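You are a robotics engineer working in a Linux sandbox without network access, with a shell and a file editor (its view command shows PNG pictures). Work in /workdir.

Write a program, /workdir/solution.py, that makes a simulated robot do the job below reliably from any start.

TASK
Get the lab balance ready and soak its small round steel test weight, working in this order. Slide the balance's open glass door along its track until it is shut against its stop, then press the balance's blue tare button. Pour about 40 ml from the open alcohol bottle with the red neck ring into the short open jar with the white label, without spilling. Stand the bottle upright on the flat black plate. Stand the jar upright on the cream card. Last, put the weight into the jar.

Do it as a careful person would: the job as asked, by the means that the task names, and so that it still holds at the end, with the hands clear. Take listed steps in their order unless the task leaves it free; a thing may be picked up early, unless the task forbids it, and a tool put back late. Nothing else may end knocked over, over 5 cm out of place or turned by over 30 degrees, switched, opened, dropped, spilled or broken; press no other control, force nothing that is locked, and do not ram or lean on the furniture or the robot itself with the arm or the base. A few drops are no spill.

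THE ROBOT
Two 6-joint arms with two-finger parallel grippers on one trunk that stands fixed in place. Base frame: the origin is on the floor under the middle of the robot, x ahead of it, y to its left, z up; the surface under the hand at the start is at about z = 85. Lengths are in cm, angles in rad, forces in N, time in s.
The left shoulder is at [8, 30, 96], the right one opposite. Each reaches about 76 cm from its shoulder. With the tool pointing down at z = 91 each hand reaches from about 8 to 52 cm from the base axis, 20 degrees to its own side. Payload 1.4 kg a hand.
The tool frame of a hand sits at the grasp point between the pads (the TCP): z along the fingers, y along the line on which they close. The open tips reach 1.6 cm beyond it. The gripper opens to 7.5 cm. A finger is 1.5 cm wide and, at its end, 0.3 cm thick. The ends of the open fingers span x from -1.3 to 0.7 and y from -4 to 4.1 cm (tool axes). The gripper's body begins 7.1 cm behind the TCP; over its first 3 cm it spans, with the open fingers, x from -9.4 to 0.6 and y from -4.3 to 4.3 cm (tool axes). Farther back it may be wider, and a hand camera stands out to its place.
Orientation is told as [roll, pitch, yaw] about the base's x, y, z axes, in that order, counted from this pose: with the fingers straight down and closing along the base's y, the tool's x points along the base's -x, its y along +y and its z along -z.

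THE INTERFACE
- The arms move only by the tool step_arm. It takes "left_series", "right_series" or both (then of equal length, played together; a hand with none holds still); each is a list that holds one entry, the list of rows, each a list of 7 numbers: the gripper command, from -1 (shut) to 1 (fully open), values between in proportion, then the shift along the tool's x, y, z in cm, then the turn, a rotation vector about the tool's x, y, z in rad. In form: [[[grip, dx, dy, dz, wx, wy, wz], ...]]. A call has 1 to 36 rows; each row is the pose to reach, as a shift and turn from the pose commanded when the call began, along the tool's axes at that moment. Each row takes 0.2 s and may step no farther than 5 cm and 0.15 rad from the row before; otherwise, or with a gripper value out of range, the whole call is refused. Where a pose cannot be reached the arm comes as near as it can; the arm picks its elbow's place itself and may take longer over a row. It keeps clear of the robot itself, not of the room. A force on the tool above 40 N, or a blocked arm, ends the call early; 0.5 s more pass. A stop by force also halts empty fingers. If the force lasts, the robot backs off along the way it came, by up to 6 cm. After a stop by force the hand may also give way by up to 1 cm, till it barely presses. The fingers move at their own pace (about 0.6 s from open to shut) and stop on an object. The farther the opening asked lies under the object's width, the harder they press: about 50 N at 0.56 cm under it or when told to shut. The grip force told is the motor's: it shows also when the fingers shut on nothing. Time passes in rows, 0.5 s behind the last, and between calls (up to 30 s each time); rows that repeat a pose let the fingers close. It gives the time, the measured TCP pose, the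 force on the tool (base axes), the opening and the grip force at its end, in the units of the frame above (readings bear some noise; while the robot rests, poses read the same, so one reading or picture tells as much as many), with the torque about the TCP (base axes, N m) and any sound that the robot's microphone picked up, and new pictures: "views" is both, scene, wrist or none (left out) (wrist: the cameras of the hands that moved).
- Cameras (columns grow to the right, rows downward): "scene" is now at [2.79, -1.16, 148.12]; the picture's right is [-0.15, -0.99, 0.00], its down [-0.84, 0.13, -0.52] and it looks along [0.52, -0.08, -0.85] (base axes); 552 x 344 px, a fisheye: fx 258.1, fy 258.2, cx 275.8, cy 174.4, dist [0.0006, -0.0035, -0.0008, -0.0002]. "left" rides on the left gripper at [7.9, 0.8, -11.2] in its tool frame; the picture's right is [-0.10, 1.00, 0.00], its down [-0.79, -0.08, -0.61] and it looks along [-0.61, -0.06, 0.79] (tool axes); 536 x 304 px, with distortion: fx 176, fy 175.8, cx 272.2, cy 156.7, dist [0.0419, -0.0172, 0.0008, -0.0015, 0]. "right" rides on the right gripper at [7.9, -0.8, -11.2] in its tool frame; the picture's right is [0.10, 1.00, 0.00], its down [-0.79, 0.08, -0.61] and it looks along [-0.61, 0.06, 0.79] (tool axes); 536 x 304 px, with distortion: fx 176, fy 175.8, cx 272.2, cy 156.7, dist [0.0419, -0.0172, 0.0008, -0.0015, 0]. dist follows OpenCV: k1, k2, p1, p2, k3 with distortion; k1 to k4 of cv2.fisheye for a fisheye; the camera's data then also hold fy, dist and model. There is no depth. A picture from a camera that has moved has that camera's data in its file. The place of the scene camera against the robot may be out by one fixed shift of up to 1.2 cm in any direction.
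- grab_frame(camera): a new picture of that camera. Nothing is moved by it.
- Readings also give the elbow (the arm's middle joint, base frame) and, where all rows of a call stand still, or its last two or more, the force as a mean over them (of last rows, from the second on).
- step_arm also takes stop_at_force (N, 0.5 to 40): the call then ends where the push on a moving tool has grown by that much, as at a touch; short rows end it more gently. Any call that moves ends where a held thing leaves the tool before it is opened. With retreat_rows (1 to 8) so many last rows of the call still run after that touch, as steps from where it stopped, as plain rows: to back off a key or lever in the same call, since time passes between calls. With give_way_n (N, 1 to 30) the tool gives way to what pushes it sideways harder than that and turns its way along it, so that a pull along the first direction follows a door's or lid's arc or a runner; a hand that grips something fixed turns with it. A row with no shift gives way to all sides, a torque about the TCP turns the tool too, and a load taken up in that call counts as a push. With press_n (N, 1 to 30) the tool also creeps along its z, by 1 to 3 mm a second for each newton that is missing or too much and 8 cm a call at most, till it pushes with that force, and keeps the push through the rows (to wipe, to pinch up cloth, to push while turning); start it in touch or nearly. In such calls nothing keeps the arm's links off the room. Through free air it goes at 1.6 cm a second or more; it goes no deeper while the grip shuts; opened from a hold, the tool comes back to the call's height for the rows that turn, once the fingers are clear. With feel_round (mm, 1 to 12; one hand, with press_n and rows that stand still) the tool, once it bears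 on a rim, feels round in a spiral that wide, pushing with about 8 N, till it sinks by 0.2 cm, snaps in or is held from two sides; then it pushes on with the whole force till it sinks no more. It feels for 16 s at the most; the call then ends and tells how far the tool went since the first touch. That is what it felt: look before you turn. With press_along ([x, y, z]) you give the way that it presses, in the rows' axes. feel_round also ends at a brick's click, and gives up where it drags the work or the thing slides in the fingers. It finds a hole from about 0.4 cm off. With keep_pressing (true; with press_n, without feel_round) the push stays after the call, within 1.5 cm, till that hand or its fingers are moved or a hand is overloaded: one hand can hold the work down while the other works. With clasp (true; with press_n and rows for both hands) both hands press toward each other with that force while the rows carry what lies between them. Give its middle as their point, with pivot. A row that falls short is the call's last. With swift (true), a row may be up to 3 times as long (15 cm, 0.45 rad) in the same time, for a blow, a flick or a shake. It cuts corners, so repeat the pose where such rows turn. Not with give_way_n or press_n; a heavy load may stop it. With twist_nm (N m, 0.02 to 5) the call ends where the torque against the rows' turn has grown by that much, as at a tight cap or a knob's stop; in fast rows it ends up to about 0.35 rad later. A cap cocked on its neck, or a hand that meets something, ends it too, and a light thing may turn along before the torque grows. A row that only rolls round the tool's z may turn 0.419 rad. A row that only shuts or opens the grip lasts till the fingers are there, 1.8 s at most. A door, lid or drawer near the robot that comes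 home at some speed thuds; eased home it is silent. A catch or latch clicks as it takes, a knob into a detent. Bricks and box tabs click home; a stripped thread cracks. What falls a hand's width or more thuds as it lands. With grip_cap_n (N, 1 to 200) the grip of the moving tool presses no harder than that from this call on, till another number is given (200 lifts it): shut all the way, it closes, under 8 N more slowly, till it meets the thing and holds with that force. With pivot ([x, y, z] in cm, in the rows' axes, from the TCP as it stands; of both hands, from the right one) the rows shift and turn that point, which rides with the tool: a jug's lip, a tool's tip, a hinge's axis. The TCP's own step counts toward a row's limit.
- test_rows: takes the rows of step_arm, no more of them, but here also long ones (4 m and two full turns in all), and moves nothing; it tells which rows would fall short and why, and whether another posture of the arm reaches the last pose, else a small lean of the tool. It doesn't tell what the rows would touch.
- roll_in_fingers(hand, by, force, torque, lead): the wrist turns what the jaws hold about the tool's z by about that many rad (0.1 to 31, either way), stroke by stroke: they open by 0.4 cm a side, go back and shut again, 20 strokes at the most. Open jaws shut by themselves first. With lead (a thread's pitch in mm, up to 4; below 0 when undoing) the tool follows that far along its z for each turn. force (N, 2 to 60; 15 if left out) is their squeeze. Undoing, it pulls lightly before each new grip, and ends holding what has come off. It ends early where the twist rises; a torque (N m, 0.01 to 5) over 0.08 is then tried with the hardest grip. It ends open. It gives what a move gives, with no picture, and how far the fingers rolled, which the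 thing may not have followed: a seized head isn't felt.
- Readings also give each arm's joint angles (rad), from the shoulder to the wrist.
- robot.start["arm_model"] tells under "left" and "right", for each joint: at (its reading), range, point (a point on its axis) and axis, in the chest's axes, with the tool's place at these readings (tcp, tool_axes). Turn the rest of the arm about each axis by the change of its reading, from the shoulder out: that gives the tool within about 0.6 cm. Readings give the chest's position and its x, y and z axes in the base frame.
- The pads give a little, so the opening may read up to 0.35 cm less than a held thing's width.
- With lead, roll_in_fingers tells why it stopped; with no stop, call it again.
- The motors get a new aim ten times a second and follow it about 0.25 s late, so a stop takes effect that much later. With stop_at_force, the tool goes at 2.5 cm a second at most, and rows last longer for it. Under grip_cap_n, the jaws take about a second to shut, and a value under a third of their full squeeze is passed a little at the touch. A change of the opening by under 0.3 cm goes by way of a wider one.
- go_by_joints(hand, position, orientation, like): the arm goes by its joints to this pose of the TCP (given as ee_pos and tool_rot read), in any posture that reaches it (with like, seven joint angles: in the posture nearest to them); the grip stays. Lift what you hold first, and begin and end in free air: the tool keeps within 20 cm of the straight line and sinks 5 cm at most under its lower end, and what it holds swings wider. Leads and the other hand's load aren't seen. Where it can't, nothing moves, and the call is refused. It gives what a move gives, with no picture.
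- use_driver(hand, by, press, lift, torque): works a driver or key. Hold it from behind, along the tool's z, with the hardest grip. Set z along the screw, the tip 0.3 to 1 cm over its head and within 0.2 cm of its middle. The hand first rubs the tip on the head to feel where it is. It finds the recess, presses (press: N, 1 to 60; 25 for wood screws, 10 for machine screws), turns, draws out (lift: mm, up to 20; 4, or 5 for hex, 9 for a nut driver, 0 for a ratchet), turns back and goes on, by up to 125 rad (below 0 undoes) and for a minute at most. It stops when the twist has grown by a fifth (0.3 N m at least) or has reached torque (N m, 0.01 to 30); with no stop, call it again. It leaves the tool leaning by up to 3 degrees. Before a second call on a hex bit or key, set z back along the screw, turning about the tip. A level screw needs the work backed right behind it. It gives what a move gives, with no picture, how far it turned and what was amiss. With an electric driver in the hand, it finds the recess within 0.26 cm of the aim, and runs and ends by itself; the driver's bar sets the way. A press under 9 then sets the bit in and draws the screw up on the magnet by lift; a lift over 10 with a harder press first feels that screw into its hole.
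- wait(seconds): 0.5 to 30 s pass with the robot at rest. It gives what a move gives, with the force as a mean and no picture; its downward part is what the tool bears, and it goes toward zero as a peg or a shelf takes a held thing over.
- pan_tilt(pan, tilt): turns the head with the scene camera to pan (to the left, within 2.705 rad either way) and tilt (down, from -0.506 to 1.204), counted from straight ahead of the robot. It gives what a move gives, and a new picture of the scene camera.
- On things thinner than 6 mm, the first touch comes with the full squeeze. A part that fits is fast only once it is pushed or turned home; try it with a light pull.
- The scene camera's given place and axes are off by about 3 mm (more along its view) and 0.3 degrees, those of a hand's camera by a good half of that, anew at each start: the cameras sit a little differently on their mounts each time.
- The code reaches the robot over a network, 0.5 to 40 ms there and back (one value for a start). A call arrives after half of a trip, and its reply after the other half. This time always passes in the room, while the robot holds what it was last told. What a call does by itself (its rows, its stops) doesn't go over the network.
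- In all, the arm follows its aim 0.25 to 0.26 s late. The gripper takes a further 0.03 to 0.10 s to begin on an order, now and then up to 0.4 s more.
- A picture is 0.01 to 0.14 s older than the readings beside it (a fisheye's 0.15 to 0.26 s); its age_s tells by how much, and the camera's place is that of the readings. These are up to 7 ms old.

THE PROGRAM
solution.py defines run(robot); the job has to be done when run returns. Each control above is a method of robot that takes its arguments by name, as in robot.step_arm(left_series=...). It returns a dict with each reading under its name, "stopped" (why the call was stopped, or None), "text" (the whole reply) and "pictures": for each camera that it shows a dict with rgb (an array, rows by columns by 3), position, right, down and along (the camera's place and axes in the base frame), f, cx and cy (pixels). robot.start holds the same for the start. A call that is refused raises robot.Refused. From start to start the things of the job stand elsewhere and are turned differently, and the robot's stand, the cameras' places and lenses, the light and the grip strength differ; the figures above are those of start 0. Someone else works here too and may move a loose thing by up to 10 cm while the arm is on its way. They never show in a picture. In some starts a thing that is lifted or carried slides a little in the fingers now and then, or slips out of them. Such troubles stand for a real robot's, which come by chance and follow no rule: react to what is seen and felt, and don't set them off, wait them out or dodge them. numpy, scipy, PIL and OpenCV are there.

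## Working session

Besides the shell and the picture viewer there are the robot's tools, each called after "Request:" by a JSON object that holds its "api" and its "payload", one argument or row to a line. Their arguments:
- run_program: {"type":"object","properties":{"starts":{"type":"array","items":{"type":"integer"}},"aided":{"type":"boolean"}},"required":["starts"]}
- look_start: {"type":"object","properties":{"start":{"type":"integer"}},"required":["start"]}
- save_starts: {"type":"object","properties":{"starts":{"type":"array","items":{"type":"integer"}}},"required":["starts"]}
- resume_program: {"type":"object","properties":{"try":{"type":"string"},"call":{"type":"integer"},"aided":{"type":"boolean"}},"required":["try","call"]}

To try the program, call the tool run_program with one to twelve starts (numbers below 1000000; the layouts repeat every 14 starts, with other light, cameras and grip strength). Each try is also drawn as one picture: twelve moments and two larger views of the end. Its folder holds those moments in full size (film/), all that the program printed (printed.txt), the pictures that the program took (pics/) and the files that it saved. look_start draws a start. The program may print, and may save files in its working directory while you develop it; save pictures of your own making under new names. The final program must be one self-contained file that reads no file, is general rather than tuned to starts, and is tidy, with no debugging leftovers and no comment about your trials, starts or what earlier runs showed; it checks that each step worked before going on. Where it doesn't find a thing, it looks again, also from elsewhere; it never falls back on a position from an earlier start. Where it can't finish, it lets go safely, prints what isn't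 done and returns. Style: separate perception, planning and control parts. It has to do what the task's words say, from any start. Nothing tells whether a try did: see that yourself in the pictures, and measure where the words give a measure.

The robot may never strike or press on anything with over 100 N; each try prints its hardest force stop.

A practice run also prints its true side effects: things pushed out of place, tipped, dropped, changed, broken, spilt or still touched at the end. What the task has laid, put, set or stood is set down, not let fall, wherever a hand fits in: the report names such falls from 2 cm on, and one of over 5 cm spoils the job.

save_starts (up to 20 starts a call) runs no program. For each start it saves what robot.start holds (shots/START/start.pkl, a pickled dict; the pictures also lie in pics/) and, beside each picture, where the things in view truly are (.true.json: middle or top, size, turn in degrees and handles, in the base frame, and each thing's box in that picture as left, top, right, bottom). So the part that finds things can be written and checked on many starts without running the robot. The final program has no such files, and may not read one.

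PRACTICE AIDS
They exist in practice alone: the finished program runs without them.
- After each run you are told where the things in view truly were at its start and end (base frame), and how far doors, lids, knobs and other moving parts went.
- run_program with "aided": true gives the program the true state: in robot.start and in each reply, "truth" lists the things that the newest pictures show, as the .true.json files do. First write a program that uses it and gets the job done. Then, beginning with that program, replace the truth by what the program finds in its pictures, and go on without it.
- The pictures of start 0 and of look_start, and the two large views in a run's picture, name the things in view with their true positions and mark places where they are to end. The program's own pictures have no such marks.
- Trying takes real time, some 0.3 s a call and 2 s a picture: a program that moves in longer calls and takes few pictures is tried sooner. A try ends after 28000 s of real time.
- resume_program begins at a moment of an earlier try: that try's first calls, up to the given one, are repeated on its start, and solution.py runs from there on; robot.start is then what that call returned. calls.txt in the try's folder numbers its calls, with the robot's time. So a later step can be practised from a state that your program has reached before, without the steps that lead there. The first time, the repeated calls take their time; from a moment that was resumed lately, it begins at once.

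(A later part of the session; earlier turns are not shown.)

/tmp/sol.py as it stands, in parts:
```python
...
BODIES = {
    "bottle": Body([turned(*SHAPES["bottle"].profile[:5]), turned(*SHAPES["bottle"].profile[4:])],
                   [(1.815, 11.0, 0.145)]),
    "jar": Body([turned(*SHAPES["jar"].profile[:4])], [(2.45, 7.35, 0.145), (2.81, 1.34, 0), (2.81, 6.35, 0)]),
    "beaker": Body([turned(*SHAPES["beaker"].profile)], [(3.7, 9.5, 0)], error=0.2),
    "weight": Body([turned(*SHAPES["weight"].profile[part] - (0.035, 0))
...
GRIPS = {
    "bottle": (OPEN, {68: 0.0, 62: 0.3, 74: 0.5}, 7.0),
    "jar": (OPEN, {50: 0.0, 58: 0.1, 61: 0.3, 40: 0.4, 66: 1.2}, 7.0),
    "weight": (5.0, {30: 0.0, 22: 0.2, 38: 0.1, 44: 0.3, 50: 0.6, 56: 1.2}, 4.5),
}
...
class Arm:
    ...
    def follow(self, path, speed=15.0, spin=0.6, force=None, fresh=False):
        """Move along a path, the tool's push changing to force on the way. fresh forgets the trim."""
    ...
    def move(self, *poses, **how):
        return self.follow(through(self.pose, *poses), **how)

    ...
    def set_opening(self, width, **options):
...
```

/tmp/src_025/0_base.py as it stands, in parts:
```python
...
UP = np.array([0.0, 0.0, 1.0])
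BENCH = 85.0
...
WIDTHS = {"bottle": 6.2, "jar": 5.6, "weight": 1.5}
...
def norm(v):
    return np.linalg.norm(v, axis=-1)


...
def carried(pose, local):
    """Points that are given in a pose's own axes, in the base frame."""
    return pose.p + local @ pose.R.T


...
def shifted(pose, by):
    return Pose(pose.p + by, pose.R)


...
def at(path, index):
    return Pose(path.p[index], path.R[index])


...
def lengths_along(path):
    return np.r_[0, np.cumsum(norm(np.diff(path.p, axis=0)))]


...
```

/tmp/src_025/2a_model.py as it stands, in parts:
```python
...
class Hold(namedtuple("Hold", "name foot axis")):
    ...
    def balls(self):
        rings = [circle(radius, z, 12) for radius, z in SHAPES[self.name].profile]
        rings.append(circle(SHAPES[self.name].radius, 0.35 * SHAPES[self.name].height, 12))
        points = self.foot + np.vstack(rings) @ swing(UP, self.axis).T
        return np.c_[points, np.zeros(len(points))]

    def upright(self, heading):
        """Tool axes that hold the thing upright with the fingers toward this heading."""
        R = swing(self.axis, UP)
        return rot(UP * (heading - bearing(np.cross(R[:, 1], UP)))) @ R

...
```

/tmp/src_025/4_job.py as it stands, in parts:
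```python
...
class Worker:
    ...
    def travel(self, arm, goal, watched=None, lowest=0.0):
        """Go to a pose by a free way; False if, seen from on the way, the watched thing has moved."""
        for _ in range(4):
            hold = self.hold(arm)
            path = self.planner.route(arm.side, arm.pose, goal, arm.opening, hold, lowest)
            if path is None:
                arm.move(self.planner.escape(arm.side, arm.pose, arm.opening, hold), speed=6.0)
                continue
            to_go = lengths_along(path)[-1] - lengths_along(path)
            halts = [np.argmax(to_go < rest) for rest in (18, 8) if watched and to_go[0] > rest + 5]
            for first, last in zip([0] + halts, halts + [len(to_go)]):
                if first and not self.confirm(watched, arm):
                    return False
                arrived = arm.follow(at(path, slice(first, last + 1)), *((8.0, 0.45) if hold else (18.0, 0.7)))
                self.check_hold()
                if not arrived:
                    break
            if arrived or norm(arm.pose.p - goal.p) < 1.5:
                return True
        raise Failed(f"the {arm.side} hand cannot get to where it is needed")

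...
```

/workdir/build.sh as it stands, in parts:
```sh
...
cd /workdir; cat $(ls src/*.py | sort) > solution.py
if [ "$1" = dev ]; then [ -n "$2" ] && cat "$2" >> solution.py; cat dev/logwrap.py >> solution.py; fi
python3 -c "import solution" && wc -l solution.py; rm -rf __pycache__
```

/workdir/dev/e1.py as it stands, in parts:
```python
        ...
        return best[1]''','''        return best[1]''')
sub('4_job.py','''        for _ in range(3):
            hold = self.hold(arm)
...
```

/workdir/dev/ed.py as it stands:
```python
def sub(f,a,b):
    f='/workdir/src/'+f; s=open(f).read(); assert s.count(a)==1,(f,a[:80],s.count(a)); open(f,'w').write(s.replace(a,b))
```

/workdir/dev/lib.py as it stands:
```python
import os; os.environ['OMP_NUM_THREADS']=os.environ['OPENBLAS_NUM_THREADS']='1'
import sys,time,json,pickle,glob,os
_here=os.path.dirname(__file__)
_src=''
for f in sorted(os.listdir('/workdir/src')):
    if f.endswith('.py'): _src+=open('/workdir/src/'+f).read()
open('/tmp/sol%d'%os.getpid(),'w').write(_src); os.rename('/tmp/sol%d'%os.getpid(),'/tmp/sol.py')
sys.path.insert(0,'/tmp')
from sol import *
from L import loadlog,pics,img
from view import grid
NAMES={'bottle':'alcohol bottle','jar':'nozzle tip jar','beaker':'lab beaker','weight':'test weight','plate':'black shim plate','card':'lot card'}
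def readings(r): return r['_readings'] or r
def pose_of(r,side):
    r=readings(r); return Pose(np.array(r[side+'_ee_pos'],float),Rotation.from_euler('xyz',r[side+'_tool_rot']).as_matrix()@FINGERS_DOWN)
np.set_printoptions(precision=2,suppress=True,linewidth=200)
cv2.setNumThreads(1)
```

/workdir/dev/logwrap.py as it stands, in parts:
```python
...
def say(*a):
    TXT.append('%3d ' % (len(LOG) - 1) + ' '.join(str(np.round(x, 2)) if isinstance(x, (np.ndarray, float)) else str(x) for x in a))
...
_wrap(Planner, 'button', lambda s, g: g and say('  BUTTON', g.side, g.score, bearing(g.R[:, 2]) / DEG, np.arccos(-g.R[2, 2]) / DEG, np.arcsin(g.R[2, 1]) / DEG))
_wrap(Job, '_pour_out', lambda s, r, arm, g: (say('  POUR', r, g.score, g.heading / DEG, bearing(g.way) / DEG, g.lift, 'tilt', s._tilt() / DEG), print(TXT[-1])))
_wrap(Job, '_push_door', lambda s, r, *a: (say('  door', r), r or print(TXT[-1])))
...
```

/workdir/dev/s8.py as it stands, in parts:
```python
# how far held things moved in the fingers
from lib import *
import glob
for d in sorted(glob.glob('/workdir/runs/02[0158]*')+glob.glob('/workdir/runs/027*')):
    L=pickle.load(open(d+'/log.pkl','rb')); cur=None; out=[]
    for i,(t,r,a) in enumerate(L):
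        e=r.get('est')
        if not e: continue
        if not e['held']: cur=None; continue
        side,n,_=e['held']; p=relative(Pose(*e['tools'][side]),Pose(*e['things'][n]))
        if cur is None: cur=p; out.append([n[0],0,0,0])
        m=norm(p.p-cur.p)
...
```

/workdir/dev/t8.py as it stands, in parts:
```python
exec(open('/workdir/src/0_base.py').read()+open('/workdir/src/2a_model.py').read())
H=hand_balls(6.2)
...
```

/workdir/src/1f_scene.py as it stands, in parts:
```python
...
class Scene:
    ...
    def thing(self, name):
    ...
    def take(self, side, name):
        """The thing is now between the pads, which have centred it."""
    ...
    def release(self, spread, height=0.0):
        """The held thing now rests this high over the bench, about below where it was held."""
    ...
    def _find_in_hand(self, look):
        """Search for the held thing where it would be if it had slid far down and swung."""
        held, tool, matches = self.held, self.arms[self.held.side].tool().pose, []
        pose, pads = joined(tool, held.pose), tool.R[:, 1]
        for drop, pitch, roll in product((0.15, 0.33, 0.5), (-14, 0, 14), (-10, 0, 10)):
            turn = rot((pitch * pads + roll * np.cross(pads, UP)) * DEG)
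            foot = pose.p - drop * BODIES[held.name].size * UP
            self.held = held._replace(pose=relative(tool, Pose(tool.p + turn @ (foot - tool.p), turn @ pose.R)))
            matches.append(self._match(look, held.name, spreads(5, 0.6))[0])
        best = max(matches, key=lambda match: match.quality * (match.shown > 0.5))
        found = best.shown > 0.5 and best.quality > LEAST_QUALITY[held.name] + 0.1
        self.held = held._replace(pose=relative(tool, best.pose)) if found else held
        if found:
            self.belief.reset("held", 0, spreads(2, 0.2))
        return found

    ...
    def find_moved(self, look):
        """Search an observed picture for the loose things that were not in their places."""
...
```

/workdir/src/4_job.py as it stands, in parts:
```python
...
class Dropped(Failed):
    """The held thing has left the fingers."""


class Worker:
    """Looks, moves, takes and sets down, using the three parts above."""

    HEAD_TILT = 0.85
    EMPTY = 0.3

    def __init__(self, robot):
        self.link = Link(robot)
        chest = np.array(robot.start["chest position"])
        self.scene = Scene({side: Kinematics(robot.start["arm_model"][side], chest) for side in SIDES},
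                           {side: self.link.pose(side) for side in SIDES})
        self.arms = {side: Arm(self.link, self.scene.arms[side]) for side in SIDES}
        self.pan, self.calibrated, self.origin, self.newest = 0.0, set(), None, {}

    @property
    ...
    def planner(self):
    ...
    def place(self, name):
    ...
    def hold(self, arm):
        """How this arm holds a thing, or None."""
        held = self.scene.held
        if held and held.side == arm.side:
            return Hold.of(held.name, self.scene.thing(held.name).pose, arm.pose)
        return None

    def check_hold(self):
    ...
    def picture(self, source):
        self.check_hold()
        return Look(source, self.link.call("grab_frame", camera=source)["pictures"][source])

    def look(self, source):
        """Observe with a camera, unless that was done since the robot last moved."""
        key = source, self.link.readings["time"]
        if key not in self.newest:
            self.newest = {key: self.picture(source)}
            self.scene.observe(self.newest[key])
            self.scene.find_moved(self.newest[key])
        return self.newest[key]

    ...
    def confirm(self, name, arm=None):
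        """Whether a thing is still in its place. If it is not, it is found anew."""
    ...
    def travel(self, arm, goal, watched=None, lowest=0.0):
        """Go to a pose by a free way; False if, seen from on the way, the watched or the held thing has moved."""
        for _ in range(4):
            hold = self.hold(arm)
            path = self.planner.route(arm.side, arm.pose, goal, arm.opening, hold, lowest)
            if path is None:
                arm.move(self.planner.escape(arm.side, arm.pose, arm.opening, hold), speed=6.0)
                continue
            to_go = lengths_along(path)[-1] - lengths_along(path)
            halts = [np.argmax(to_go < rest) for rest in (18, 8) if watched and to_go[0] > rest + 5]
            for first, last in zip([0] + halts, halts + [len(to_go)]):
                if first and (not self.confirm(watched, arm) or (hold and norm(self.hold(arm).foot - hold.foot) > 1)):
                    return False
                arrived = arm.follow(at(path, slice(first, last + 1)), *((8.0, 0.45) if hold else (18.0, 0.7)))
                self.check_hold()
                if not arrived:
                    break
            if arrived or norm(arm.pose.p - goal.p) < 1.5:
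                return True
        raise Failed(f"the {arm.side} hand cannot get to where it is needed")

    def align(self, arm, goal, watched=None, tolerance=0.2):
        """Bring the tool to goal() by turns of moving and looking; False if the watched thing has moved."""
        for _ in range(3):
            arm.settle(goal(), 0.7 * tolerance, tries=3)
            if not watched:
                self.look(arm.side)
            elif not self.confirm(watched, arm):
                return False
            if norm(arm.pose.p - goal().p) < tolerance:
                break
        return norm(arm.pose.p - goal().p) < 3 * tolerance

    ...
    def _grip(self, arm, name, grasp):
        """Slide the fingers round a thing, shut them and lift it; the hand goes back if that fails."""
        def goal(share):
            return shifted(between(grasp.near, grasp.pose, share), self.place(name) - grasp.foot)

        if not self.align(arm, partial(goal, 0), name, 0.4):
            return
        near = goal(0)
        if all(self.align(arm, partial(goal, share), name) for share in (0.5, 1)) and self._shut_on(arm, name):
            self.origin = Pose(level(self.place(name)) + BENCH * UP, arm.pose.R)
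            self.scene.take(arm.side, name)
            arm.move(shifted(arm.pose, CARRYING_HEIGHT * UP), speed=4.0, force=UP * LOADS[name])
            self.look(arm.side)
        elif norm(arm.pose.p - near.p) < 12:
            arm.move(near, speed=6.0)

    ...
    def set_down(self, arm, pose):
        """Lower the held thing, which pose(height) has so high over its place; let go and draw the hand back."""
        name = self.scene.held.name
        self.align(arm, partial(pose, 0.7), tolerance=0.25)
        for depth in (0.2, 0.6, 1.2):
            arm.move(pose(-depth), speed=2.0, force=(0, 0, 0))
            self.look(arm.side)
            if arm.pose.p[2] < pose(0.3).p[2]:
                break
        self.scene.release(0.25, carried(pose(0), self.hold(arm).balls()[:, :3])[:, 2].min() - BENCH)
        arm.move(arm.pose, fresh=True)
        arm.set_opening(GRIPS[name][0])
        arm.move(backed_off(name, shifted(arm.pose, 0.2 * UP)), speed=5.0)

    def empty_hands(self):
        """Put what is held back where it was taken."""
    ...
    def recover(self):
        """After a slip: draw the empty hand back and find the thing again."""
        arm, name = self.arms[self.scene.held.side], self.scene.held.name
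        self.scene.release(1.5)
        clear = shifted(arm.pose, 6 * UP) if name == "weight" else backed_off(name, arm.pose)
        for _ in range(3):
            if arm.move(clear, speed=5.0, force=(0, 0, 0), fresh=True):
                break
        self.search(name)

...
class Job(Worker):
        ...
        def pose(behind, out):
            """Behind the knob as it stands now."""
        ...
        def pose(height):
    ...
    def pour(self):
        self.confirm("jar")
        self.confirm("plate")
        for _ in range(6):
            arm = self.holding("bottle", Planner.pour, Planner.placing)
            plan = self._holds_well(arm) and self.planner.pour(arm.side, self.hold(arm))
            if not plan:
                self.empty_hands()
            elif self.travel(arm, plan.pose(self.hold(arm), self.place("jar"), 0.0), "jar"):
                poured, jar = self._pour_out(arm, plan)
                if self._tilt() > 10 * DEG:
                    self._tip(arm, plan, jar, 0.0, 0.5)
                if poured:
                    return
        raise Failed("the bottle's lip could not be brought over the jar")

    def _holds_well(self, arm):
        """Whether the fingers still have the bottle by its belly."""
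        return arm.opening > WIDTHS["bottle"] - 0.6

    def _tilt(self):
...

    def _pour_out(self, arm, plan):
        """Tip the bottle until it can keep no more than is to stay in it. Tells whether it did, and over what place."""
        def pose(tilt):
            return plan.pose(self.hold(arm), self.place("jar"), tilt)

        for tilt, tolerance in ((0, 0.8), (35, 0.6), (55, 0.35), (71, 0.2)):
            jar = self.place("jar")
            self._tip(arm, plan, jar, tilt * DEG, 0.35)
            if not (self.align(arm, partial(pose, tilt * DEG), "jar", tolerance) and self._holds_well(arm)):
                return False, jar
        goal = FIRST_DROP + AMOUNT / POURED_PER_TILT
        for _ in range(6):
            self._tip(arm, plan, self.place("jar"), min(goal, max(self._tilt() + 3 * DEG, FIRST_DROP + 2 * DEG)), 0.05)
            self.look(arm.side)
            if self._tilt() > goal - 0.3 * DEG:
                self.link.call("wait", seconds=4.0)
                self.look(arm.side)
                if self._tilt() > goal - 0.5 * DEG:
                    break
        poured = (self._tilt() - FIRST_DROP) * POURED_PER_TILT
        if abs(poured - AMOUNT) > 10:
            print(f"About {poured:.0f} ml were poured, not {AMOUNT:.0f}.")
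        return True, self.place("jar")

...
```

```bash
cd /workdir/dev; export MALLOC_TRIM_THRESHOLD_=1000000000 MALLOC_MMAP_THRESHOLD_=1000000000; python3 s8.py | sed 's/_start/:/' | tr '\n' ';'; echo; for s in 8 5 2; do grep -n "_tv\|align False" ../runs/029_start$s/log.txt | grep -v "soak" | cut -c1-190 | head -14; echo; done; python3 V.py 029_start8 2 1.2 jar 196 202
```

```text
020:1 b0.2 j0.0 w0.1;020:11 b0.1 j0.0 w0.0;020:12 b0.0 j0.0 w0.1;020:13 ;020:14 b0.1 j0.0 w0.0 w0.0 w0.1;020:4 b0.0 j0.0 w0.1;021:15 b0.1 j0.0 w0.0;021:16 b0.0 j0.0 w0.0;021:17 b0.0 j0.0 w0.4;021:19 b0.1 j0.0 w0.1;021:20 b0.0 j0.0 w0.0;021:21 b0.1 j0.0 w0.0;021:22 b0.1 j0.0 w0.1;021:23 b0.1 j0.0 w0.1;021:27 b0.4 j0.4;021:41 b0.1 j0.0 w0.0;025:18 b0.1 j0.0 w0.1;025:25 b0.0 j0.0 w0.0;025:26 b0.1 j0.0 w0.0;025:28 b0.0 j0.0 w0.0;025:37 b0.1 j0.0 w0.1;025:55 b0.1 j0.0 w0.5;027:1 b0.0 b0.1 j0.0 j0.0 w0.0 w0.1;027:12 b0.0 b0.0 j0.0 j0.0 w0.0 w0.4;027:4 b0.0 b0.1 j0.0 j0.0 w0.0 w0.1;028:100 b0.0 j0.0 w0.1;028:101 b0.0 b1.1/4@140 j0.0 w0.1;028:102 b0.0 j0.0 w0.1;028:103 b0.0 b0.1 j0.0 w0.0;028:104 b0.0 j0.0 w0.0;028:105 b0.2 j0.0 w0.0;028:106 b0.1 j0.0 w0.0;028:107 b0.5 j0.0 w0.1;028:109 b0.9/2@98 j0.0 w0.0;028:111 b0.1 j0.0 w0.0;028:98 b0.1 j0.0 w0.0;028:99 b0.1 j0.0 w0.0;
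37: 64 pour/holding/_tv/travel/confirm L fin+96 bot+81 bal+92 bea+63 kno+89 | d 0.14 0.3 | bot[0.4 0.2]
38: 66 pour/holding/_tv/travel/confirm L fin+95 pla?98 bot+75 bal+83 bea+62 kno+91 | d 0.14 0.1 | bot[0.4 0.2]
46: 84 pour/_tv/travel/confirm L bot+68 jar?64 car+97 pla+92 bal+86 bea+63 | d 0.06 0.0 | tilt 2.9 z -1.55 true 2 err [0.48 0.27 0.24] | car[ 0.8 -0. ] pla[0.4 0.2]
47: 85 pour/_tv/travel/confirm S car+83 pla+88 jar+68 bal+92 bea+65 but+93 kno+75 | tilt 2.9 z -1.56 true 2 err [0.48 0.26 0.23] | car[0.7 0. ] pla[0.4 0.2] jar[0.4 0.3]
64:127 pour/_tv/travel/confirm L bot+77 jar?63 car+95 pla+92 bal+90 bea+59 | d 0.08 0.1 | tilt 0.4 z 2.12 true 1 err [0.38 0.3  0.12] | car[0.6 0.1] pla[0.4 0.2]
65:128 pour/_tv/travel/confirm S car+85 pla+88 jar+69 bal+92 bea+66 but+93 kno+75 | tilt 0.4 z 2.12 true 1 err [0.37 0.29 0.12] | car[0.6 0.1] pla[0.4 0.2] jar[0.5 0.4]
66:130 pour/_tv/travel/confirm L bot+78 wei+69 jar?72 car+96 pla+94 bal?91 bea+68 | d 0.10 0.1 | tilt 0.8 z 1.79 true 1 err [0.5  0.22 0.09] | car[0.6 0.1] pla[0.4 0.2] wei[0.5 0.3]
67:131 pour/_tv/travel/confirm S car+85 pla+89 jar+68 bal+92 bea+66 but+93 kno+76 | tilt 0.8 z 1.79 true 1 err [0.49 0.22 0.09] | car[0.5 0.1] pla[0.4 0.2] jar[0.5 0.4]
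82:153 stand:2264/_tv/travel/confirm L bot+82 bal+89 kno+91 | d 0.04 0.0 | tilt 0.1 z 2.52 true 0 err [0.47 0.16 0.12] | 
83:154 stand:2264/_tv/travel/confirm S pla+89 jar+72 wei+73 bal+92 bea+68 but+93 kno+75 | tilt 0.1 z 2.52 true 0 err [0.47 0.27 0.12] | pla[0.4 0.2] jar[0.5 0.3] wei[0.4 0.3]
84:156 stand:2264/_tv/travel/confirm L bot+80 bal+83 | d 0.09 0.1 | tilt 0.4 z 2.74 true 0 err [0.52 0.31 0.14] | 
85:157 stand:2264/_tv/travel/confirm S pla+94 jar+71 wei!03 bal+92 bea+67 but+93 kno+76 | tilt 0.4 z 2.74 true 0 err [0.52 0.31 0.14] | pla[0.4 0.2] jar[0.5 0.3]
99:172 stand:2254/holding/_tv/travel/confirm L fin+94 car+96 jar+64 bot+71 pla+84 bal+89 bea?80 kno+87 | d 0.12 0.1 | car[0.5 0.2] pla[0.5 0.1] bot[0.4 0.4] jar[0.6 0.3]
100:174 stand:2254/holding/_tv/travel/confirm L fin+92 jar+66 car+96 bot+67 pla+88 bal+88 bea+60 | d 0.06 0.1 | car[0.5 0.2] pla[0.5 0.1] bot[0.4 0.4] jar[0.6 0.3]

35: 56 pour/holding/_tv/travel/confirm R fin+94 pla+91 bot+67 bal+74 bea+58 kno+98 | d 0.05 0.2 | pla[ 0.1 -0.2] bot[ 0.  -0.2]
36: 58 pour/holding/_tv/travel/confirm R fin+98 pla+94 bot+62 car+95 bal+68 bea+54 kno+95 | d 0.05 0.1 | car[ 0.  -0.1] pla[ 0.1 -0.2] bot[ 0.  -0.2]
44: 76 pour/_tv/travel/confirm R bot+55 car+98 wei+78 bal+84 | d 0.10 0.2 | tilt 1.0 z -0.28 true 1 err [0.56 0.06 0.32] | car[-0.  -0.2] wei[-0.  -0.2]
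45: 77 pour/_tv/travel/confirm S jar+74 wei+80 pla!28 bal+94 bea+63 but+94 kno+82 | tilt 1.0 z -0.28 true 1 err [0.56 0.07 0.32] | jar[ 0.1 -0.1] wei[-0.  -0.2]
50: 90   align False [-1.12  0.02 -0.56] [-0.45  1.38 -0.01]
61:111 pour/_tv/travel/confirm R bot+69 car+98 wei+72 bal?88 | d 0.14 0.1 | tilt 0.1 z 2.24 true 0 err [-0.27 -0.2   0.04] | car[-0.1 -0.2] wei[-0.1 -0.2]
62:112 pour/_tv/travel/confirm S jar+73 wei+79 pla+93 bal+94 bea+59 but+94 kno+82 | tilt 0.1 z 2.24 true 0 err [-0.27 -0.2   0.04] | pla[-0.3 -0.3] jar[ 0.1 -0.2] wei[-0.1 -0.2]
63:114 pour/_tv/travel/confirm R bot+68 jar+62 car+98 wei+76 bal+85 | d 0.20 0.1 | tilt 0.2 z 2.16 true 0 err [-0.2  -0.16  0.06] | car[-0.1 -0.2] jar[ 0.1 -0.2] wei[-0.1 -0.2]
82:146 stand:2264/_tv/travel/confirm R bot+79 car+96 bal+75 bea+57 kno+94 | d 0.15 0.1 | tilt 0.2 z 2.38 true 0 err [-0.34 -0.36  0.18] | car[-0.1 -0.2]
83:147 stand:2264/_tv/travel/confirm S jar+69 car+93 wei+79 pla+88 bal+94 but+92 kno+82 | tilt 0.2 z 2.38 true 0 err [-0.35 -0.36  0.18] | car[-0.1 -0.2] pla[-0.3 -0.4] jar[ 0.  -0.2] wei[-0
93:164 stand:2254/holding/_tv/travel/confirm L fin+92 wei+86 jar+54 car+97 bal+82 but+81 | d 0.08 0.1 | car[-0.1 -0.3] jar[ 0.1 -0.2] wei[-0.  -0.2]
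94:166 stand:2254/holding/_tv/travel/confirm L fin+94 wei+80 jar+74 car+97 bal?71 pla+90 bot+72 bea+84 | d 0.06 0.1 | car[-0.2 -0.3] pla[-0.2 -0.3] bot[-0.4 -0.3] jar[ 0.  -0.3] wei[-0.1 -0.

38: 68 pour/holding/_tv/travel/confirm R fin+96 pla+92 bot+75 bal+90 bea+62 | d 0.13 0.1 | pla[ 0.4 -0.2] bot[ 0.3 -0.1]
39: 70 pour/holding/_tv/travel/confirm R fin+94 pla+92 bot+76 bal+91 bea+55 kno+74 | d 0.05 0.1 | pla[ 0.4 -0.2] bot[ 0.3 -0.1]
47: 86 pour/_tv/travel/confirm R bot+67 bal+82 kno+89 | d 0.21 0.1 | tilt 1.3 z 0.15 true 2 err [ 0.21 -0.01  0.05] | 
48: 87 pour/_tv/travel/confirm S car+80 jar+68 wei+72 pla+99 bal+94 bea?29 but+91 kno+73 | tilt 1.3 z 0.15 true 2 err [ 0.21 -0.12  0.05] | car[ 0.3 -0.2] pla[ 0.4 -0.2] jar[ 0.5 -0.2] wei[ 
64:123 pour/_tv/travel/confirm R bot+75 car+98 wei+77 bal+94 | d 0.16 0.1 | tilt 0.9 z 1.92 true 1 err [ 0.18 -0.04  0.12] | car[ 0.4 -0. ] wei[0.5 0. ]
65:124 pour/_tv/travel/confirm S car+98 jar+66 wei+75 pla+83 bal+93 bea+64 but+92 kno+75 | tilt 0.9 z 1.93 true 1 err [ 0.18 -0.05  0.12] | car[ 0.4 -0. ] pla[ 0.5 -0.1] jar[0.6 0. ] wei[0.5
66:126 pour/_tv/travel/confirm R bot+71 car+98 jar+61 bal+86 kno+89 | d 0.17 0.1 | tilt 0.2 z 2.07 true 1 err [ 0.4  -0.05  0.07] | car[ 0.4 -0. ] jar[0.6 0. ]
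81:153 stand:2264/_tv/travel/confirm R bot+75 car+99 pla+90 jar+61 bal+65 bea?76 | d 0.13 0.1 | tilt 0.2 z 2.28 true 1 err [ 0.33 -0.09  0.08] | car[ 0.4 -0. ] pla[ 0.5 -0.1] jar[0.5 0. ]
82:155 stand:2264/_tv/travel/confirm R bot+77 pla+98 car+98 bal+84 bea!47 kno+96 | d 0.03 0.1 | tilt 0.3 z 2.42 true 1 err [ 0.27 -0.14  0.12] | car[ 0.4 -0. ] pla[ 0.5 -0.1]
92:173 stand:2254/holding/_tv/travel/confirm L fin+78 wei+85 jar+59 car+92 bal+93 but+88 kno+94 | d 0.13 0.1 | car[0.4 0. ] jar[0.5 0. ] wei[0.4 0.1]
93:175 stand:2254/holding/_tv/travel/confirm L fin+94 wei+84 jar+53 car+96 bal+77 pla+93 bot+75 | d 0.08 0.1 | car[0.3 0. ] pla[ 0.4 -0.1] bot[ 0.3 -0.1] jar[0.4 0. ] wei[0.4 0.1]
101:191 stand:2264/_tv/travel/confirm L jar+57 car+98 bal+81 pla+85 bot+72 | d 0.15 0.1 | tilt 1.1 z 0.10 true 0 err [0.12 0.15 0.1 ] | car[0.3 0. ] pla[ 0.4 -0.1] bot[ 0.3 -0.1]
```

View /tmp/v.png

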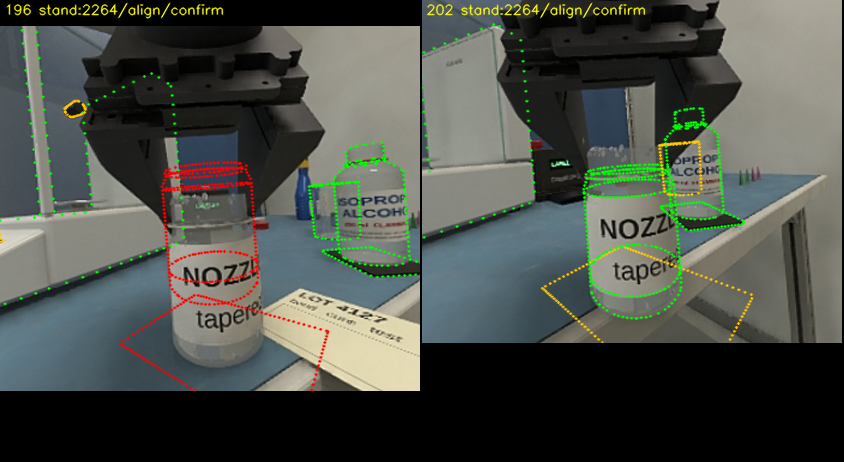

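```bash
cd /workdir/dev; python3 - <<'E'
from ed import sub
S='1f_scene.py'; J='4_job.py'
sub(J,'''    """The held thing has left the fingers."""''','''    """The held thing has left the fingers, or has slid down in them onto the bench."""''')
sub(J,'''    EMPTY = 0.3
''','''    EMPTY = 0.3
    CARRYING_STEP = 4.0
''')
sub(J,'''        self.pan, self.calibrated, self.origin, self.newest = 0.0, set(), None, {}
''','''        self.pan, self.calibrated, self.newest = 0.0, set(), {}
        self.origin = self.last_hold = None
''')
sub(J,'''        held = self.scene.held
        if held and self.arms[held.side].opening < self.EMPTY:
            raise Dropped(f"the {held.name} slipped out of the fingers")
''','''        """Raise Dropped if the opening or the newest picture tells of a slip since the last check."""
        if self.scene.held:
            arm = self.arms[self.scene.held.side]
            hold = self.hold(arm)
            (opening, foot), self.last_hold = self.last_hold, (arm.opening, hold.foot)
            height = hold.height(arm.pose) if arm.pose.R[2] @ hold.axis > 0.93 else np.inf
            if (arm.opening < self.EMPTY or (opening - arm.opening > 0.4 and height < 4)
                    or (norm(hold.foot - foot) > 0.8 and height < 0.7)):
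                raise Dropped(f"the {hold.name} slipped out of the fingers")
''')
sub(J,'''            self.scene.find_moved(self.newest[key])
''','''            self.check_hold()
            self.scene.find_moved(self.newest[key])
''')
sub(J,'''        """Go to a pose by a free way; False if, seen from on the way, the watched or the held thing has moved."""''',
'''        """Go to a pose by a free way; False if, seen from on the way, the watched thing has moved."""''')
sub(J,'''                if first and (not self.confirm(watched, arm) or (hold and norm(self.hold(arm).foot - hold.foot) > 1)):
                    return False
                arrived = arm.follow(at(path, slice(first, last + 1)), *((8.0, 0.45) if hold else (18.0, 0.7)))
                self.check_hold()
''','''                if first and not self.confirm(watched, arm):
                    return False
                part = at(path, slice(first, last + 1))
                arrived = self._carry(arm, part) if hold else arm.follow(part, 18.0, 0.7)
''')
sub(J,'''    def align(self, arm, goal''','''    def _carry(self, arm, path):
        """Follow a path with a thing; a vessel goes in short steps, lest it slide down and be dragged unseen."""
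        gone = lengths_along(path)
        steps = 1 if self.scene.held.name == "weight" else int(gone[-1] / self.CARRYING_STEP) + 1
        halts = sorted(set(np.searchsorted(gone, np.arange(1, steps) * gone[-1] / steps)) - {len(gone) - 1})
        for first, last in zip([0] + halts, halts + [len(gone)]):
            if first:
                self.look(arm.side)
            arrived = arm.follow(at(path, slice(first, last + 1)), 8.0, 0.45)
            self.check_hold()
            if not arrived:
                return False
        return True

    def align(self, arm, goal''')
sub(J,'''            self.scene.take(arm.side, name)
''','''            self.scene.take(arm.side, name)
            self.last_hold = arm.opening, self.hold(arm).foot
''')
sub(J,'''        self.scene.release(0.25, carried(pose(0), self.hold(arm).balls()[:, :3])[:, 2].min() - BENCH)
''','''        self.scene.release(0.25, self.hold(arm).height(pose(0)))
''')
sub(J,'''        """After a slip: draw the empty hand back and find the thing again."""
        arm, name = self.arms[self.scene.held.side], self.scene.held.name
        self.scene.release(1.5)
''','''        """After a slip: let go of the thing, draw the hand back and find the thing again."""
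        arm, name = self.arms[self.scene.held.side], self.scene.held.name
        self.scene.release(1.5)
        if arm.opening > self.EMPTY:
            arm.move(arm.pose, force=(0, 0, 0), fresh=True)
            arm.set_opening(GRIPS[name][0])
''')
sub(J,'''            plan = self._holds_well(arm) and self.planner.pour(arm.side, self.hold(arm))
            if not plan:
                self.empty_hands()
            elif self.travel(arm, plan.pose(self.hold(arm), self.place("jar"), 0.0), "jar"):
                poured, jar = self._pour_out(arm, plan)
''','''            hold = self.hold(arm)
            plan = self._holds_well(arm, hold) and self.planner.pour(arm.side, hold)
            if not plan:
                self.empty_hands()
            elif self.travel(arm, plan.pose(hold, self.place("jar"), 0.0), "jar"):
                poured, jar = self._pour_out(arm, plan, hold)
''')
sub(J,'''    def _holds_well(self, arm):
        """Whether the fingers still have the bottle by its belly."""
        return arm.opening > WIDTHS["bottle"] - 0.6
''','''    def _holds_well(self, arm, planned):
        """Whether the fingers still have the bottle by its belly, about as it was planned for."""
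        hold = self.hold(arm)
        return (arm.opening > WIDTHS["bottle"] - 0.6 and -hold.foot @ hold.axis < 9.6
                and norm(hold.foot - planned.foot) < 1.2)
''')
sub(J,'''    def _pour_out(self, arm, plan):''','''    def _pour_out(self, arm, plan, planned):''')
sub(J,'''tolerance) and self._holds_well(arm)):''','''tolerance) and self._holds_well(arm, planned)):''')
sub('2a_model.py','''    def upright(self, heading):''','''    def height(self, tool):
        """How high its lowest point is over the bench when the tool has this pose."""
        return carried(tool, self.balls()[:, :3])[:, 2].min() - BENCH

    def upright(self, heading):''')
sub(S,'''product((0.15, 0.33, 0.5), (-14, 0, 14), (-10, 0, 10)):''','''product((1.0, 2.2, 3.4), (-14, 0, 14), (-10, 0, 10)):''')
sub(S,'''            foot = pose.p - drop * BODIES[held.name].size * UP
''','''            foot = pose.p - drop * UP
''')
s=open('logwrap.py').read().replace("lambda s, r, arm, g: (say('  POUR'","lambda s, r, arm, g, h: (say('  POUR'"); open('logwrap.py','w').write(s)
E
cat > x_slide.py <<'E'


_carry0 = Worker._carry
_SLID = set()
def _cy(self, arm, path):
    """lets the bottle and the jar slide once, unknown to the program"""
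    hold = self.hold(arm)
    if hold.name != "weight" and hold.name not in _SLID:
        _SLID.add(hold.name)
        z, back = self.scene.thing(hold.name).pose.p[2] - BENCH, arm.pose
        arm.move(shifted(arm.pose, (0.3 - z) * UP), speed=3.0)
        arm.set_opening(WIDTHS[hold.name] + 0.7)
        arm.move(shifted(arm.pose, (2.0 + 0.7 * (int(arm.pose.p[0]) % 2)) * UP), speed=3.0)
        arm.set_opening(0)
        print("slid", hold.name, arm.opening)
    return _carry0(self, arm, path)
Worker._carry = _cy
E
cd ..; ./build.sh dev dev/x_slide.py; grep -n "def lengths_along" -A4 src/0_base.py;  grep -n "def through" -A14 src/0_base.py
```

```text
2506 solution.py
190:def lengths_along(path):
191-    return np.r_[0, np.cumsum(norm(np.diff(path.p, axis=0)))]
192-
193-
194-def circle(radius, height, count=24):
159:def through(*poses, spacing=1.5, turn=0.08):
160-    """A path (a Pose of arrays) along straight lines through these poses."""
161-    points, axes = [poses[0].p[None]], [poses[0].R[None]]
162-    for a, b in zip(poses, poses[1:]):
163-        w = rotvec(b.R @ a.R.T)
164-        count = int(max(1, np.ceil(norm(b.p - a.p) / spacing), np.ceil(norm(w) / turn)))
165-        s = np.arange(1, count + 1)[:, None] / count
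166-        points.append(a.p + s * (b.p - a.p))
167-        axes.append(rot(s * w) @ a.R)
168-    return Pose(np.concatenate(points), np.concatenate(axes))
169-
170-
171-def between(a, b, share):
172-    return Pose(a.p + share * (b.p - a.p), b.R)
173-
```

Request:
{"api": "run_program", "payload": {
  "starts": [5,8,2,3],
  "aided": true
}}

```text
start 5: the program ran to its end; ended at 499 s after 281 calls; force stops 0; side effects: none; picture: runs/030_start5/film.png
truly, at the start (base frame, cm): lab balance side door middle [75.1, -4.1, 104.2], slid to 10.8 (shut 0.0, open 10.8); lab balance tare button middle [67.4, 17.6, 91.1], slid to -0.0 (shut 0.0, open 0.2); alcohol bottle middle [66.3, -16.6, 91.4], turned 157.0 degrees; nozzle tip jar middle [53.7, 11.8, 89.4], turned 158.0 degrees; black shim plate middle [56.2, -20.2, 85.1], turned 154.0 degrees; lot card middle [55.0, 2.0, 85.0], turned -90.0 degrees; test weight middle [49.4, 26.0, 86.8], turned 64.0 degrees; lab beaker middle [61.0, -30.0, 89.7], turned -90.0 degrees; nozzle tip middle [55.0, -48.0, 86.5], turned -90.0 degrees; nozzle tip middle [55.0, -51.0, 86.5], turned -90.0 degrees; sponge middle [66.0, -46.0, 86.6]; curing box cord middle [75.8, 39.4, 85.8]; pre-inked stamp middle [55.0, 65.0, 88.7], turned -90.0 degrees; lid middle [80.0, -30.0, 85.8], turned -90.0 degrees; curing box plug middle [80.8, 35.0, 90.2], turned -90.0 degrees; balance pan middle [78.6, 10.2, 94.3], turned -150.0 degrees
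truly, at the end (base frame, cm): lab balance side door middle [69.7, 5.2, 104.2], slid to 0.0 (shut 0.0, open 10.8); lab balance tare button middle [67.4, 17.6, 91.1], slid to -0.0 (shut 0.0, open 0.2); alcohol bottle middle [54.2, -22.0, 91.7], turned 149.0 degrees; nozzle tip jar middle [54.7, 1.9, 89.4], turned 148.0 degrees; black shim plate middle [53.8, -21.6, 85.1], turned 145.0 degrees; lot card middle [55.0, 1.9, 85.0], turned -90.0 degrees; test weight middle [54.8, 1.9, 87.2], turned 45.0 degrees; nozzle tip middle [55.0, -51.0, 86.5], turned -90.0 degrees; nozzle tip middle [55.0, -48.0, 86.5], turned -90.0 degrees; nozzle tip middle [55.0, -45.0, 86.5], turned -90.0 degrees; nozzle tip middle [55.0, -42.0, 86.5], turned -90.0 degrees; pre-inked stamp middle [55.0, 65.0, 88.7], turned -90.0 degrees
truly, parts that move: lab balance side door slides from 0 (shut) to 108 (open) mm: 108 at the start, -0 to 108 on the way, 0 at the end; lab balance tare button slides from 0 (shut) to 2 (open) mm: -0 at the start, -0 to 2 on the way, -0 at the end; printer power switch turns from 0 (shut) to 90 (open) degrees: 90 at the start, 90 to 90 on the way, 90 at the end; white print button slides from 0 (shut) to 4 (open) mm: -0 at the start, -0 to -0 on the way, -0 at the end; purple start button slides from 0 (shut) to 4 (open) mm: -0 at the start, -0 to -0 on the way, -0 at the end; curing box drawer slides from 0 (shut) to 160 (open) mm: 0 at the start, 0 to 0 on the way, 0 at the end
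 37 !! shut_door/_push_door:2185 None ['heard: thud']
slid bottle 3.19
recovered
 92   find plate scene True [ 55.79 -20.59  85.  ] [ 53.32 -21.95  85.  ] 0.0 [0.95 0.88]
140   POUR (True, array([53.43, 11.58, 85.  ])) 2.25 -21.24 23.76 2.3 tilt 81.44
slid jar 4.51
recovered
235   find weight left True [48.97 25.87 85.  ] [48.93 19.28 85.  ] 0.0 [0.66 1.  ]
237   INSPECT False [48.87 19.23 -0.24] [([49.3, 19.3, 86.8], 61.0, 0)]
calls 281 pics 109 cpu 143

start 8: the program ran to its end; ended at 559 s after 326 calls; force stops 0; side effects: none; picture: runs/030_start8/film.png
truly, at the start (base frame, cm): lab balance side door middle [75.1, 0.9, 104.2], slid to 10.8 (shut 0.0, open 10.8); alcohol bottle middle [65.8, -11.1, 91.4], turned -122.0 degrees; nozzle tip jar middle [53.9, 18.6, 89.4], turned -47.0 degrees; black shim plate middle [50.7, -13.8, 85.1], turned -32.0 degrees; lot card middle [50.1, 7.3, 85.0], turned -157.0 degrees; lab beaker middle [61.0, -25.0, 89.7], turned -90.0 degrees; nozzle tip middle [55.0, -46.0, 86.5], turned -90.0 degrees; sponge middle [66.0, -41.0, 86.6]; curing box cord middle [75.8, 44.4, 85.8]; lid middle [80.0, -25.0, 85.8], turned -90.0 degrees; curing box plug middle [80.8, 40.0, 90.2], turned -90.0 degrees; balance pan middle [78.6, 15.2, 94.3], turned -150.0 degrees; pre-inked stamp middle [55.0, 70.0, 88.7], turned -90.0 degrees; lab balance middle [77.3, 17.5, 100.5], turned -150.0 degrees
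truly, at the end (base frame, cm): lab balance side door middle [69.7, 10.2, 104.2], slid to 0.0 (shut 0.0, open 10.8); lab balance tare button middle [67.4, 22.6, 91.1], slid to -0.0 (shut 0.0, open 0.2); alcohol bottle middle [50.9, -14.1, 91.7], turned -132.0 degrees; nozzle tip jar middle [49.9, 7.4, 89.4], turned -61.0 degrees; black shim plate middle [50.7, -13.8, 85.1], turned -32.0 degrees; lot card middle [50.1, 7.3, 85.0], turned -157.0 degrees; test weight middle [48.8, 7.3, 87.2], turned -136.0 degrees; nozzle tip middle [55.0, -46.0, 86.5], turned -90.0 degrees; nozzle tip middle [55.0, -43.0, 86.5], turned -90.0 degrees; nozzle tip middle [55.0, -40.0, 86.5], turned -90.0 degrees; nozzle tip middle [55.0, -37.0, 86.5], turned -90.0 degrees; pre-inked stamp middle [55.0, 70.0, 88.7], turned -90.0 degrees
truly, parts that move: lab balance side door slides from 0 (shut) to 108 (open) mm: 108 at the start, -0 to 108 on the way, 0 at the end; white print button slides from 0 (shut) to 4 (open) mm: -0 at the start, -0 to -0 on the way, -0 at the end; printer power switch turns from 0 (shut) to 90 (open) degrees: 90 at the start, 90 to 90 on the way, 90 at the end; lab balance tare button slides from 0 (shut) to 2 (open) mm: -0 at the start, -0 to 2 on the way, -0 at the end; purple start button slides from 0 (shut) to 4 (open) mm: -0 at the start, -0 to -0 on the way, -0 at the end; curing box drawer slides from 0 (shut) to 160 (open) mm: 0 at the start, 0 to 0 on the way, 0 at the end
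slid bottle 3.28
recovered
155   POUR (True, array([54.3 , 18.86, 85.  ])) 2.25 -12.94 -57.94 2.3 tilt 81.52
slid jar 4.54
recovered
282   find weight left True [47.24 39.22 85.  ] [48.88 39.61 85.  ] 0.0 [0.87 1.  ]
282   INSPECT False [48.88 39.61 -0.99] [([48.4, 39.2, 86.8], -97.0, 0)]
calls 326 pics 127 cpu 153

start 2: the program ran to its end; ended at 612 s after 350 calls; force stops 0; side effects: none; picture: runs/030_start2/film.png
truly, at the start (base frame, cm): lab balance side door middle [75.1, -9.1, 104.2], slid to 10.8 (shut 0.0, open 10.8); lab balance tare button middle [67.4, 12.6, 91.1], slid to -0.0 (shut 0.0, open 0.2); alcohol bottle middle [66.1, -24.0, 91.4], turned -95.0 degrees; nozzle tip jar middle [51.5, 14.0, 89.4], turned -101.0 degrees; black shim plate middle [56.1, -25.7, 85.1], turned -171.0 degrees; lot card middle [50.4, -4.1, 85.0], turned 5.0 degrees; test weight middle [53.5, 26.1, 86.8], turned -176.0 degrees; lab beaker middle [61.0, -35.0, 89.7], turned -90.0 degrees; nozzle tip middle [55.0, -50.0, 86.5], turned -90.0 degrees; nozzle tip middle [55.0, -53.0, 86.5], turned -90.0 degrees; nozzle tip middle [55.0, -56.0, 86.5], turned -90.0 degrees; sponge middle [66.0, -51.0, 86.6]; pre-inked stamp middle [55.0, 60.0, 88.7], turned -90.0 degrees; curing box cord middle [75.8, 34.4, 85.8]; curing box plug middle [80.8, 30.0, 90.2], turned -90.0 degrees; lid middle [80.0, -35.0, 85.8], turned -90.0 degrees
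truly, at the end (base frame, cm): lab balance side door middle [69.7, 0.2, 104.2], slid to 0.0 (shut 0.0, open 10.8); lab balance tare button middle [67.4, 12.6, 91.1], slid to -0.0 (shut 0.0, open 0.2); alcohol bottle middle [55.0, -26.1, 91.7], turned -75.0 degrees; nozzle tip jar middle [50.3, -4.0, 89.4], turned -117.0 degrees; black shim plate middle [54.4, -25.9, 85.1], turned -171.0 degrees; lot card middle [50.4, -4.1, 85.0], turned 5.0 degrees; test weight middle [50.2, -3.9, 87.2], turned 151.0 degrees; nozzle tip middle [55.0, -50.0, 86.5], turned -90.0 degrees; nozzle tip middle [55.0, -53.0, 86.5], turned -90.0 degrees; nozzle tip middle [55.0, -47.0, 86.5], turned -90.0 degrees; pre-inked stamp middle [55.0, 60.0, 88.7], turned -90.0 degrees
truly, parts that move: lab balance side door slides from 0 (shut) to 108 (open) mm: 108 at the start, -0 to 108 on the way, 0 at the end; lab balance tare button slides from 0 (shut) to 2 (open) mm: -0 at the start, -0 to 1.3 on the way, -0 at the end; white print button slides from 0 (shut) to 4 (open) mm: -0 at the start, -0 to -0 on the way, -0 at the end; printer power switch turns from 0 (shut) to 90 (open) degrees: 90 at the start, 90 to 90 on the way, 90 at the end; purple start button slides from 0 (shut) to 4 (open) mm: -0 at the start, -0 to -0 on the way, -0 at the end; curing box drawer slides from 0 (shut) to 160 (open) mm: 0 at the start, 0 to 0 on the way, 0 at the end
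slid bottle 6.06
recovered
147   POUR (True, array([51.87, 13.87, 85.  ])) 1.7 28.64 -26.36 2.8 tilt 82.08
slid jar 4.72
recovered
recovered
recovered
calls 350 pics 134 cpu 171

start 3: the program ran to its end; ended at 517 s after 302 calls; force stops 0; side effects: none; picture: runs/030_start3/film.png
truly, at the start (base frame, cm): lab balance side door middle [70.1, 0.9, 104.2], slid to 10.8 (shut 0.0, open 10.8); alcohol bottle middle [48.9, -6.6, 91.4], turned 63.0 degrees; nozzle tip jar middle [45.5, 17.4, 89.4], turned -99.0 degrees; black shim plate middle [45.4, -20.8, 85.1], turned -138.0 degrees; lot card middle [45.1, 5.7, 85.0], turned 50.0 degrees; test weight middle [43.7, 37.2, 86.8], turned -104.0 degrees; lab beaker middle [56.0, -25.0, 89.7], turned -90.0 degrees; nozzle tip middle [50.0, -43.0, 86.5], turned -90.0 degrees; nozzle tip middle [50.0, -46.0, 86.5], turned -90.0 degrees; sponge middle [61.0, -41.0, 86.6]; curing box cord middle [70.8, 44.4, 85.8]; lid middle [75.0, -25.0, 85.8], turned -90.0 degrees; curing box plug middle [75.8, 40.0, 90.2], turned -90.0 degrees; balance pan middle [73.6, 15.2, 94.3], turned -150.0 degrees; lab balance middle [72.3, 17.5, 100.5], turned -150.0 degrees; degreaser spray bottle middle [77.0, -47.0, 96.2], turned 110.0 degrees
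truly, at the end (base frame, cm): lab balance side door middle [64.7, 10.2, 104.2], slid to 0.0 (shut 0.0, open 10.8); lab balance tare button middle [62.4, 22.6, 91.1], slid to -0.0 (shut 0.0, open 0.2); alcohol bottle middle [45.6, -21.1, 91.7], turned 52.0 degrees; nozzle tip jar middle [45.0, 5.6, 89.4], turned -113.0 degrees; black shim plate middle [45.4, -20.8, 85.1], turned -138.0 degrees; lot card middle [45.1, 5.5, 85.0], turned 50.0 degrees; test weight middle [45.0, 5.6, 87.2], turned -147.0 degrees; nozzle tip middle [50.0, -46.0, 86.5], turned -90.0 degrees; nozzle tip middle [50.0, -43.0, 86.5], turned -90.0 degrees; nozzle tip middle [50.0, -40.0, 86.5], turned -90.0 degrees; nozzle tip middle [50.0, -37.0, 86.5], turned -90.0 degrees; pre-inked stamp middle [50.0, 70.0, 88.7], turned -90.0 degrees
truly, parts that move: lab balance side door slides from 0 (shut) to 108 (open) mm: 108 at the start, -0 to 108 on the way, 0 at the end; white print button slides from 0 (shut) to 4 (open) mm: -0 at the start, -0 to -0 on the way, -0 at the end; printer power switch turns from 0 (shut) to 90 (open) degrees: 90 at the start, 90 to 90 on the way, 90 at the end; lab balance tare button slides from 0 (shut) to 2 (open) mm: -0 at the start, -0 to 2 on the way, -0 at the end; purple start button slides from 0 (shut) to 4 (open) mm: -0 at the start, -0 to -0 on the way, -0 at the end; curing box drawer slides from 0 (shut) to 160 (open) mm: 0 at the start, 0 to 0 on the way, 0 at the end
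slid bottle 5.92
recovered
147   POUR (True, array([45.64, 17.21, 85.  ])) 2.25 -17.81 -62.81 2.3 tilt 81.83
slid jar 4.58
recovered
calls 302 pics 119 cpu 146
```

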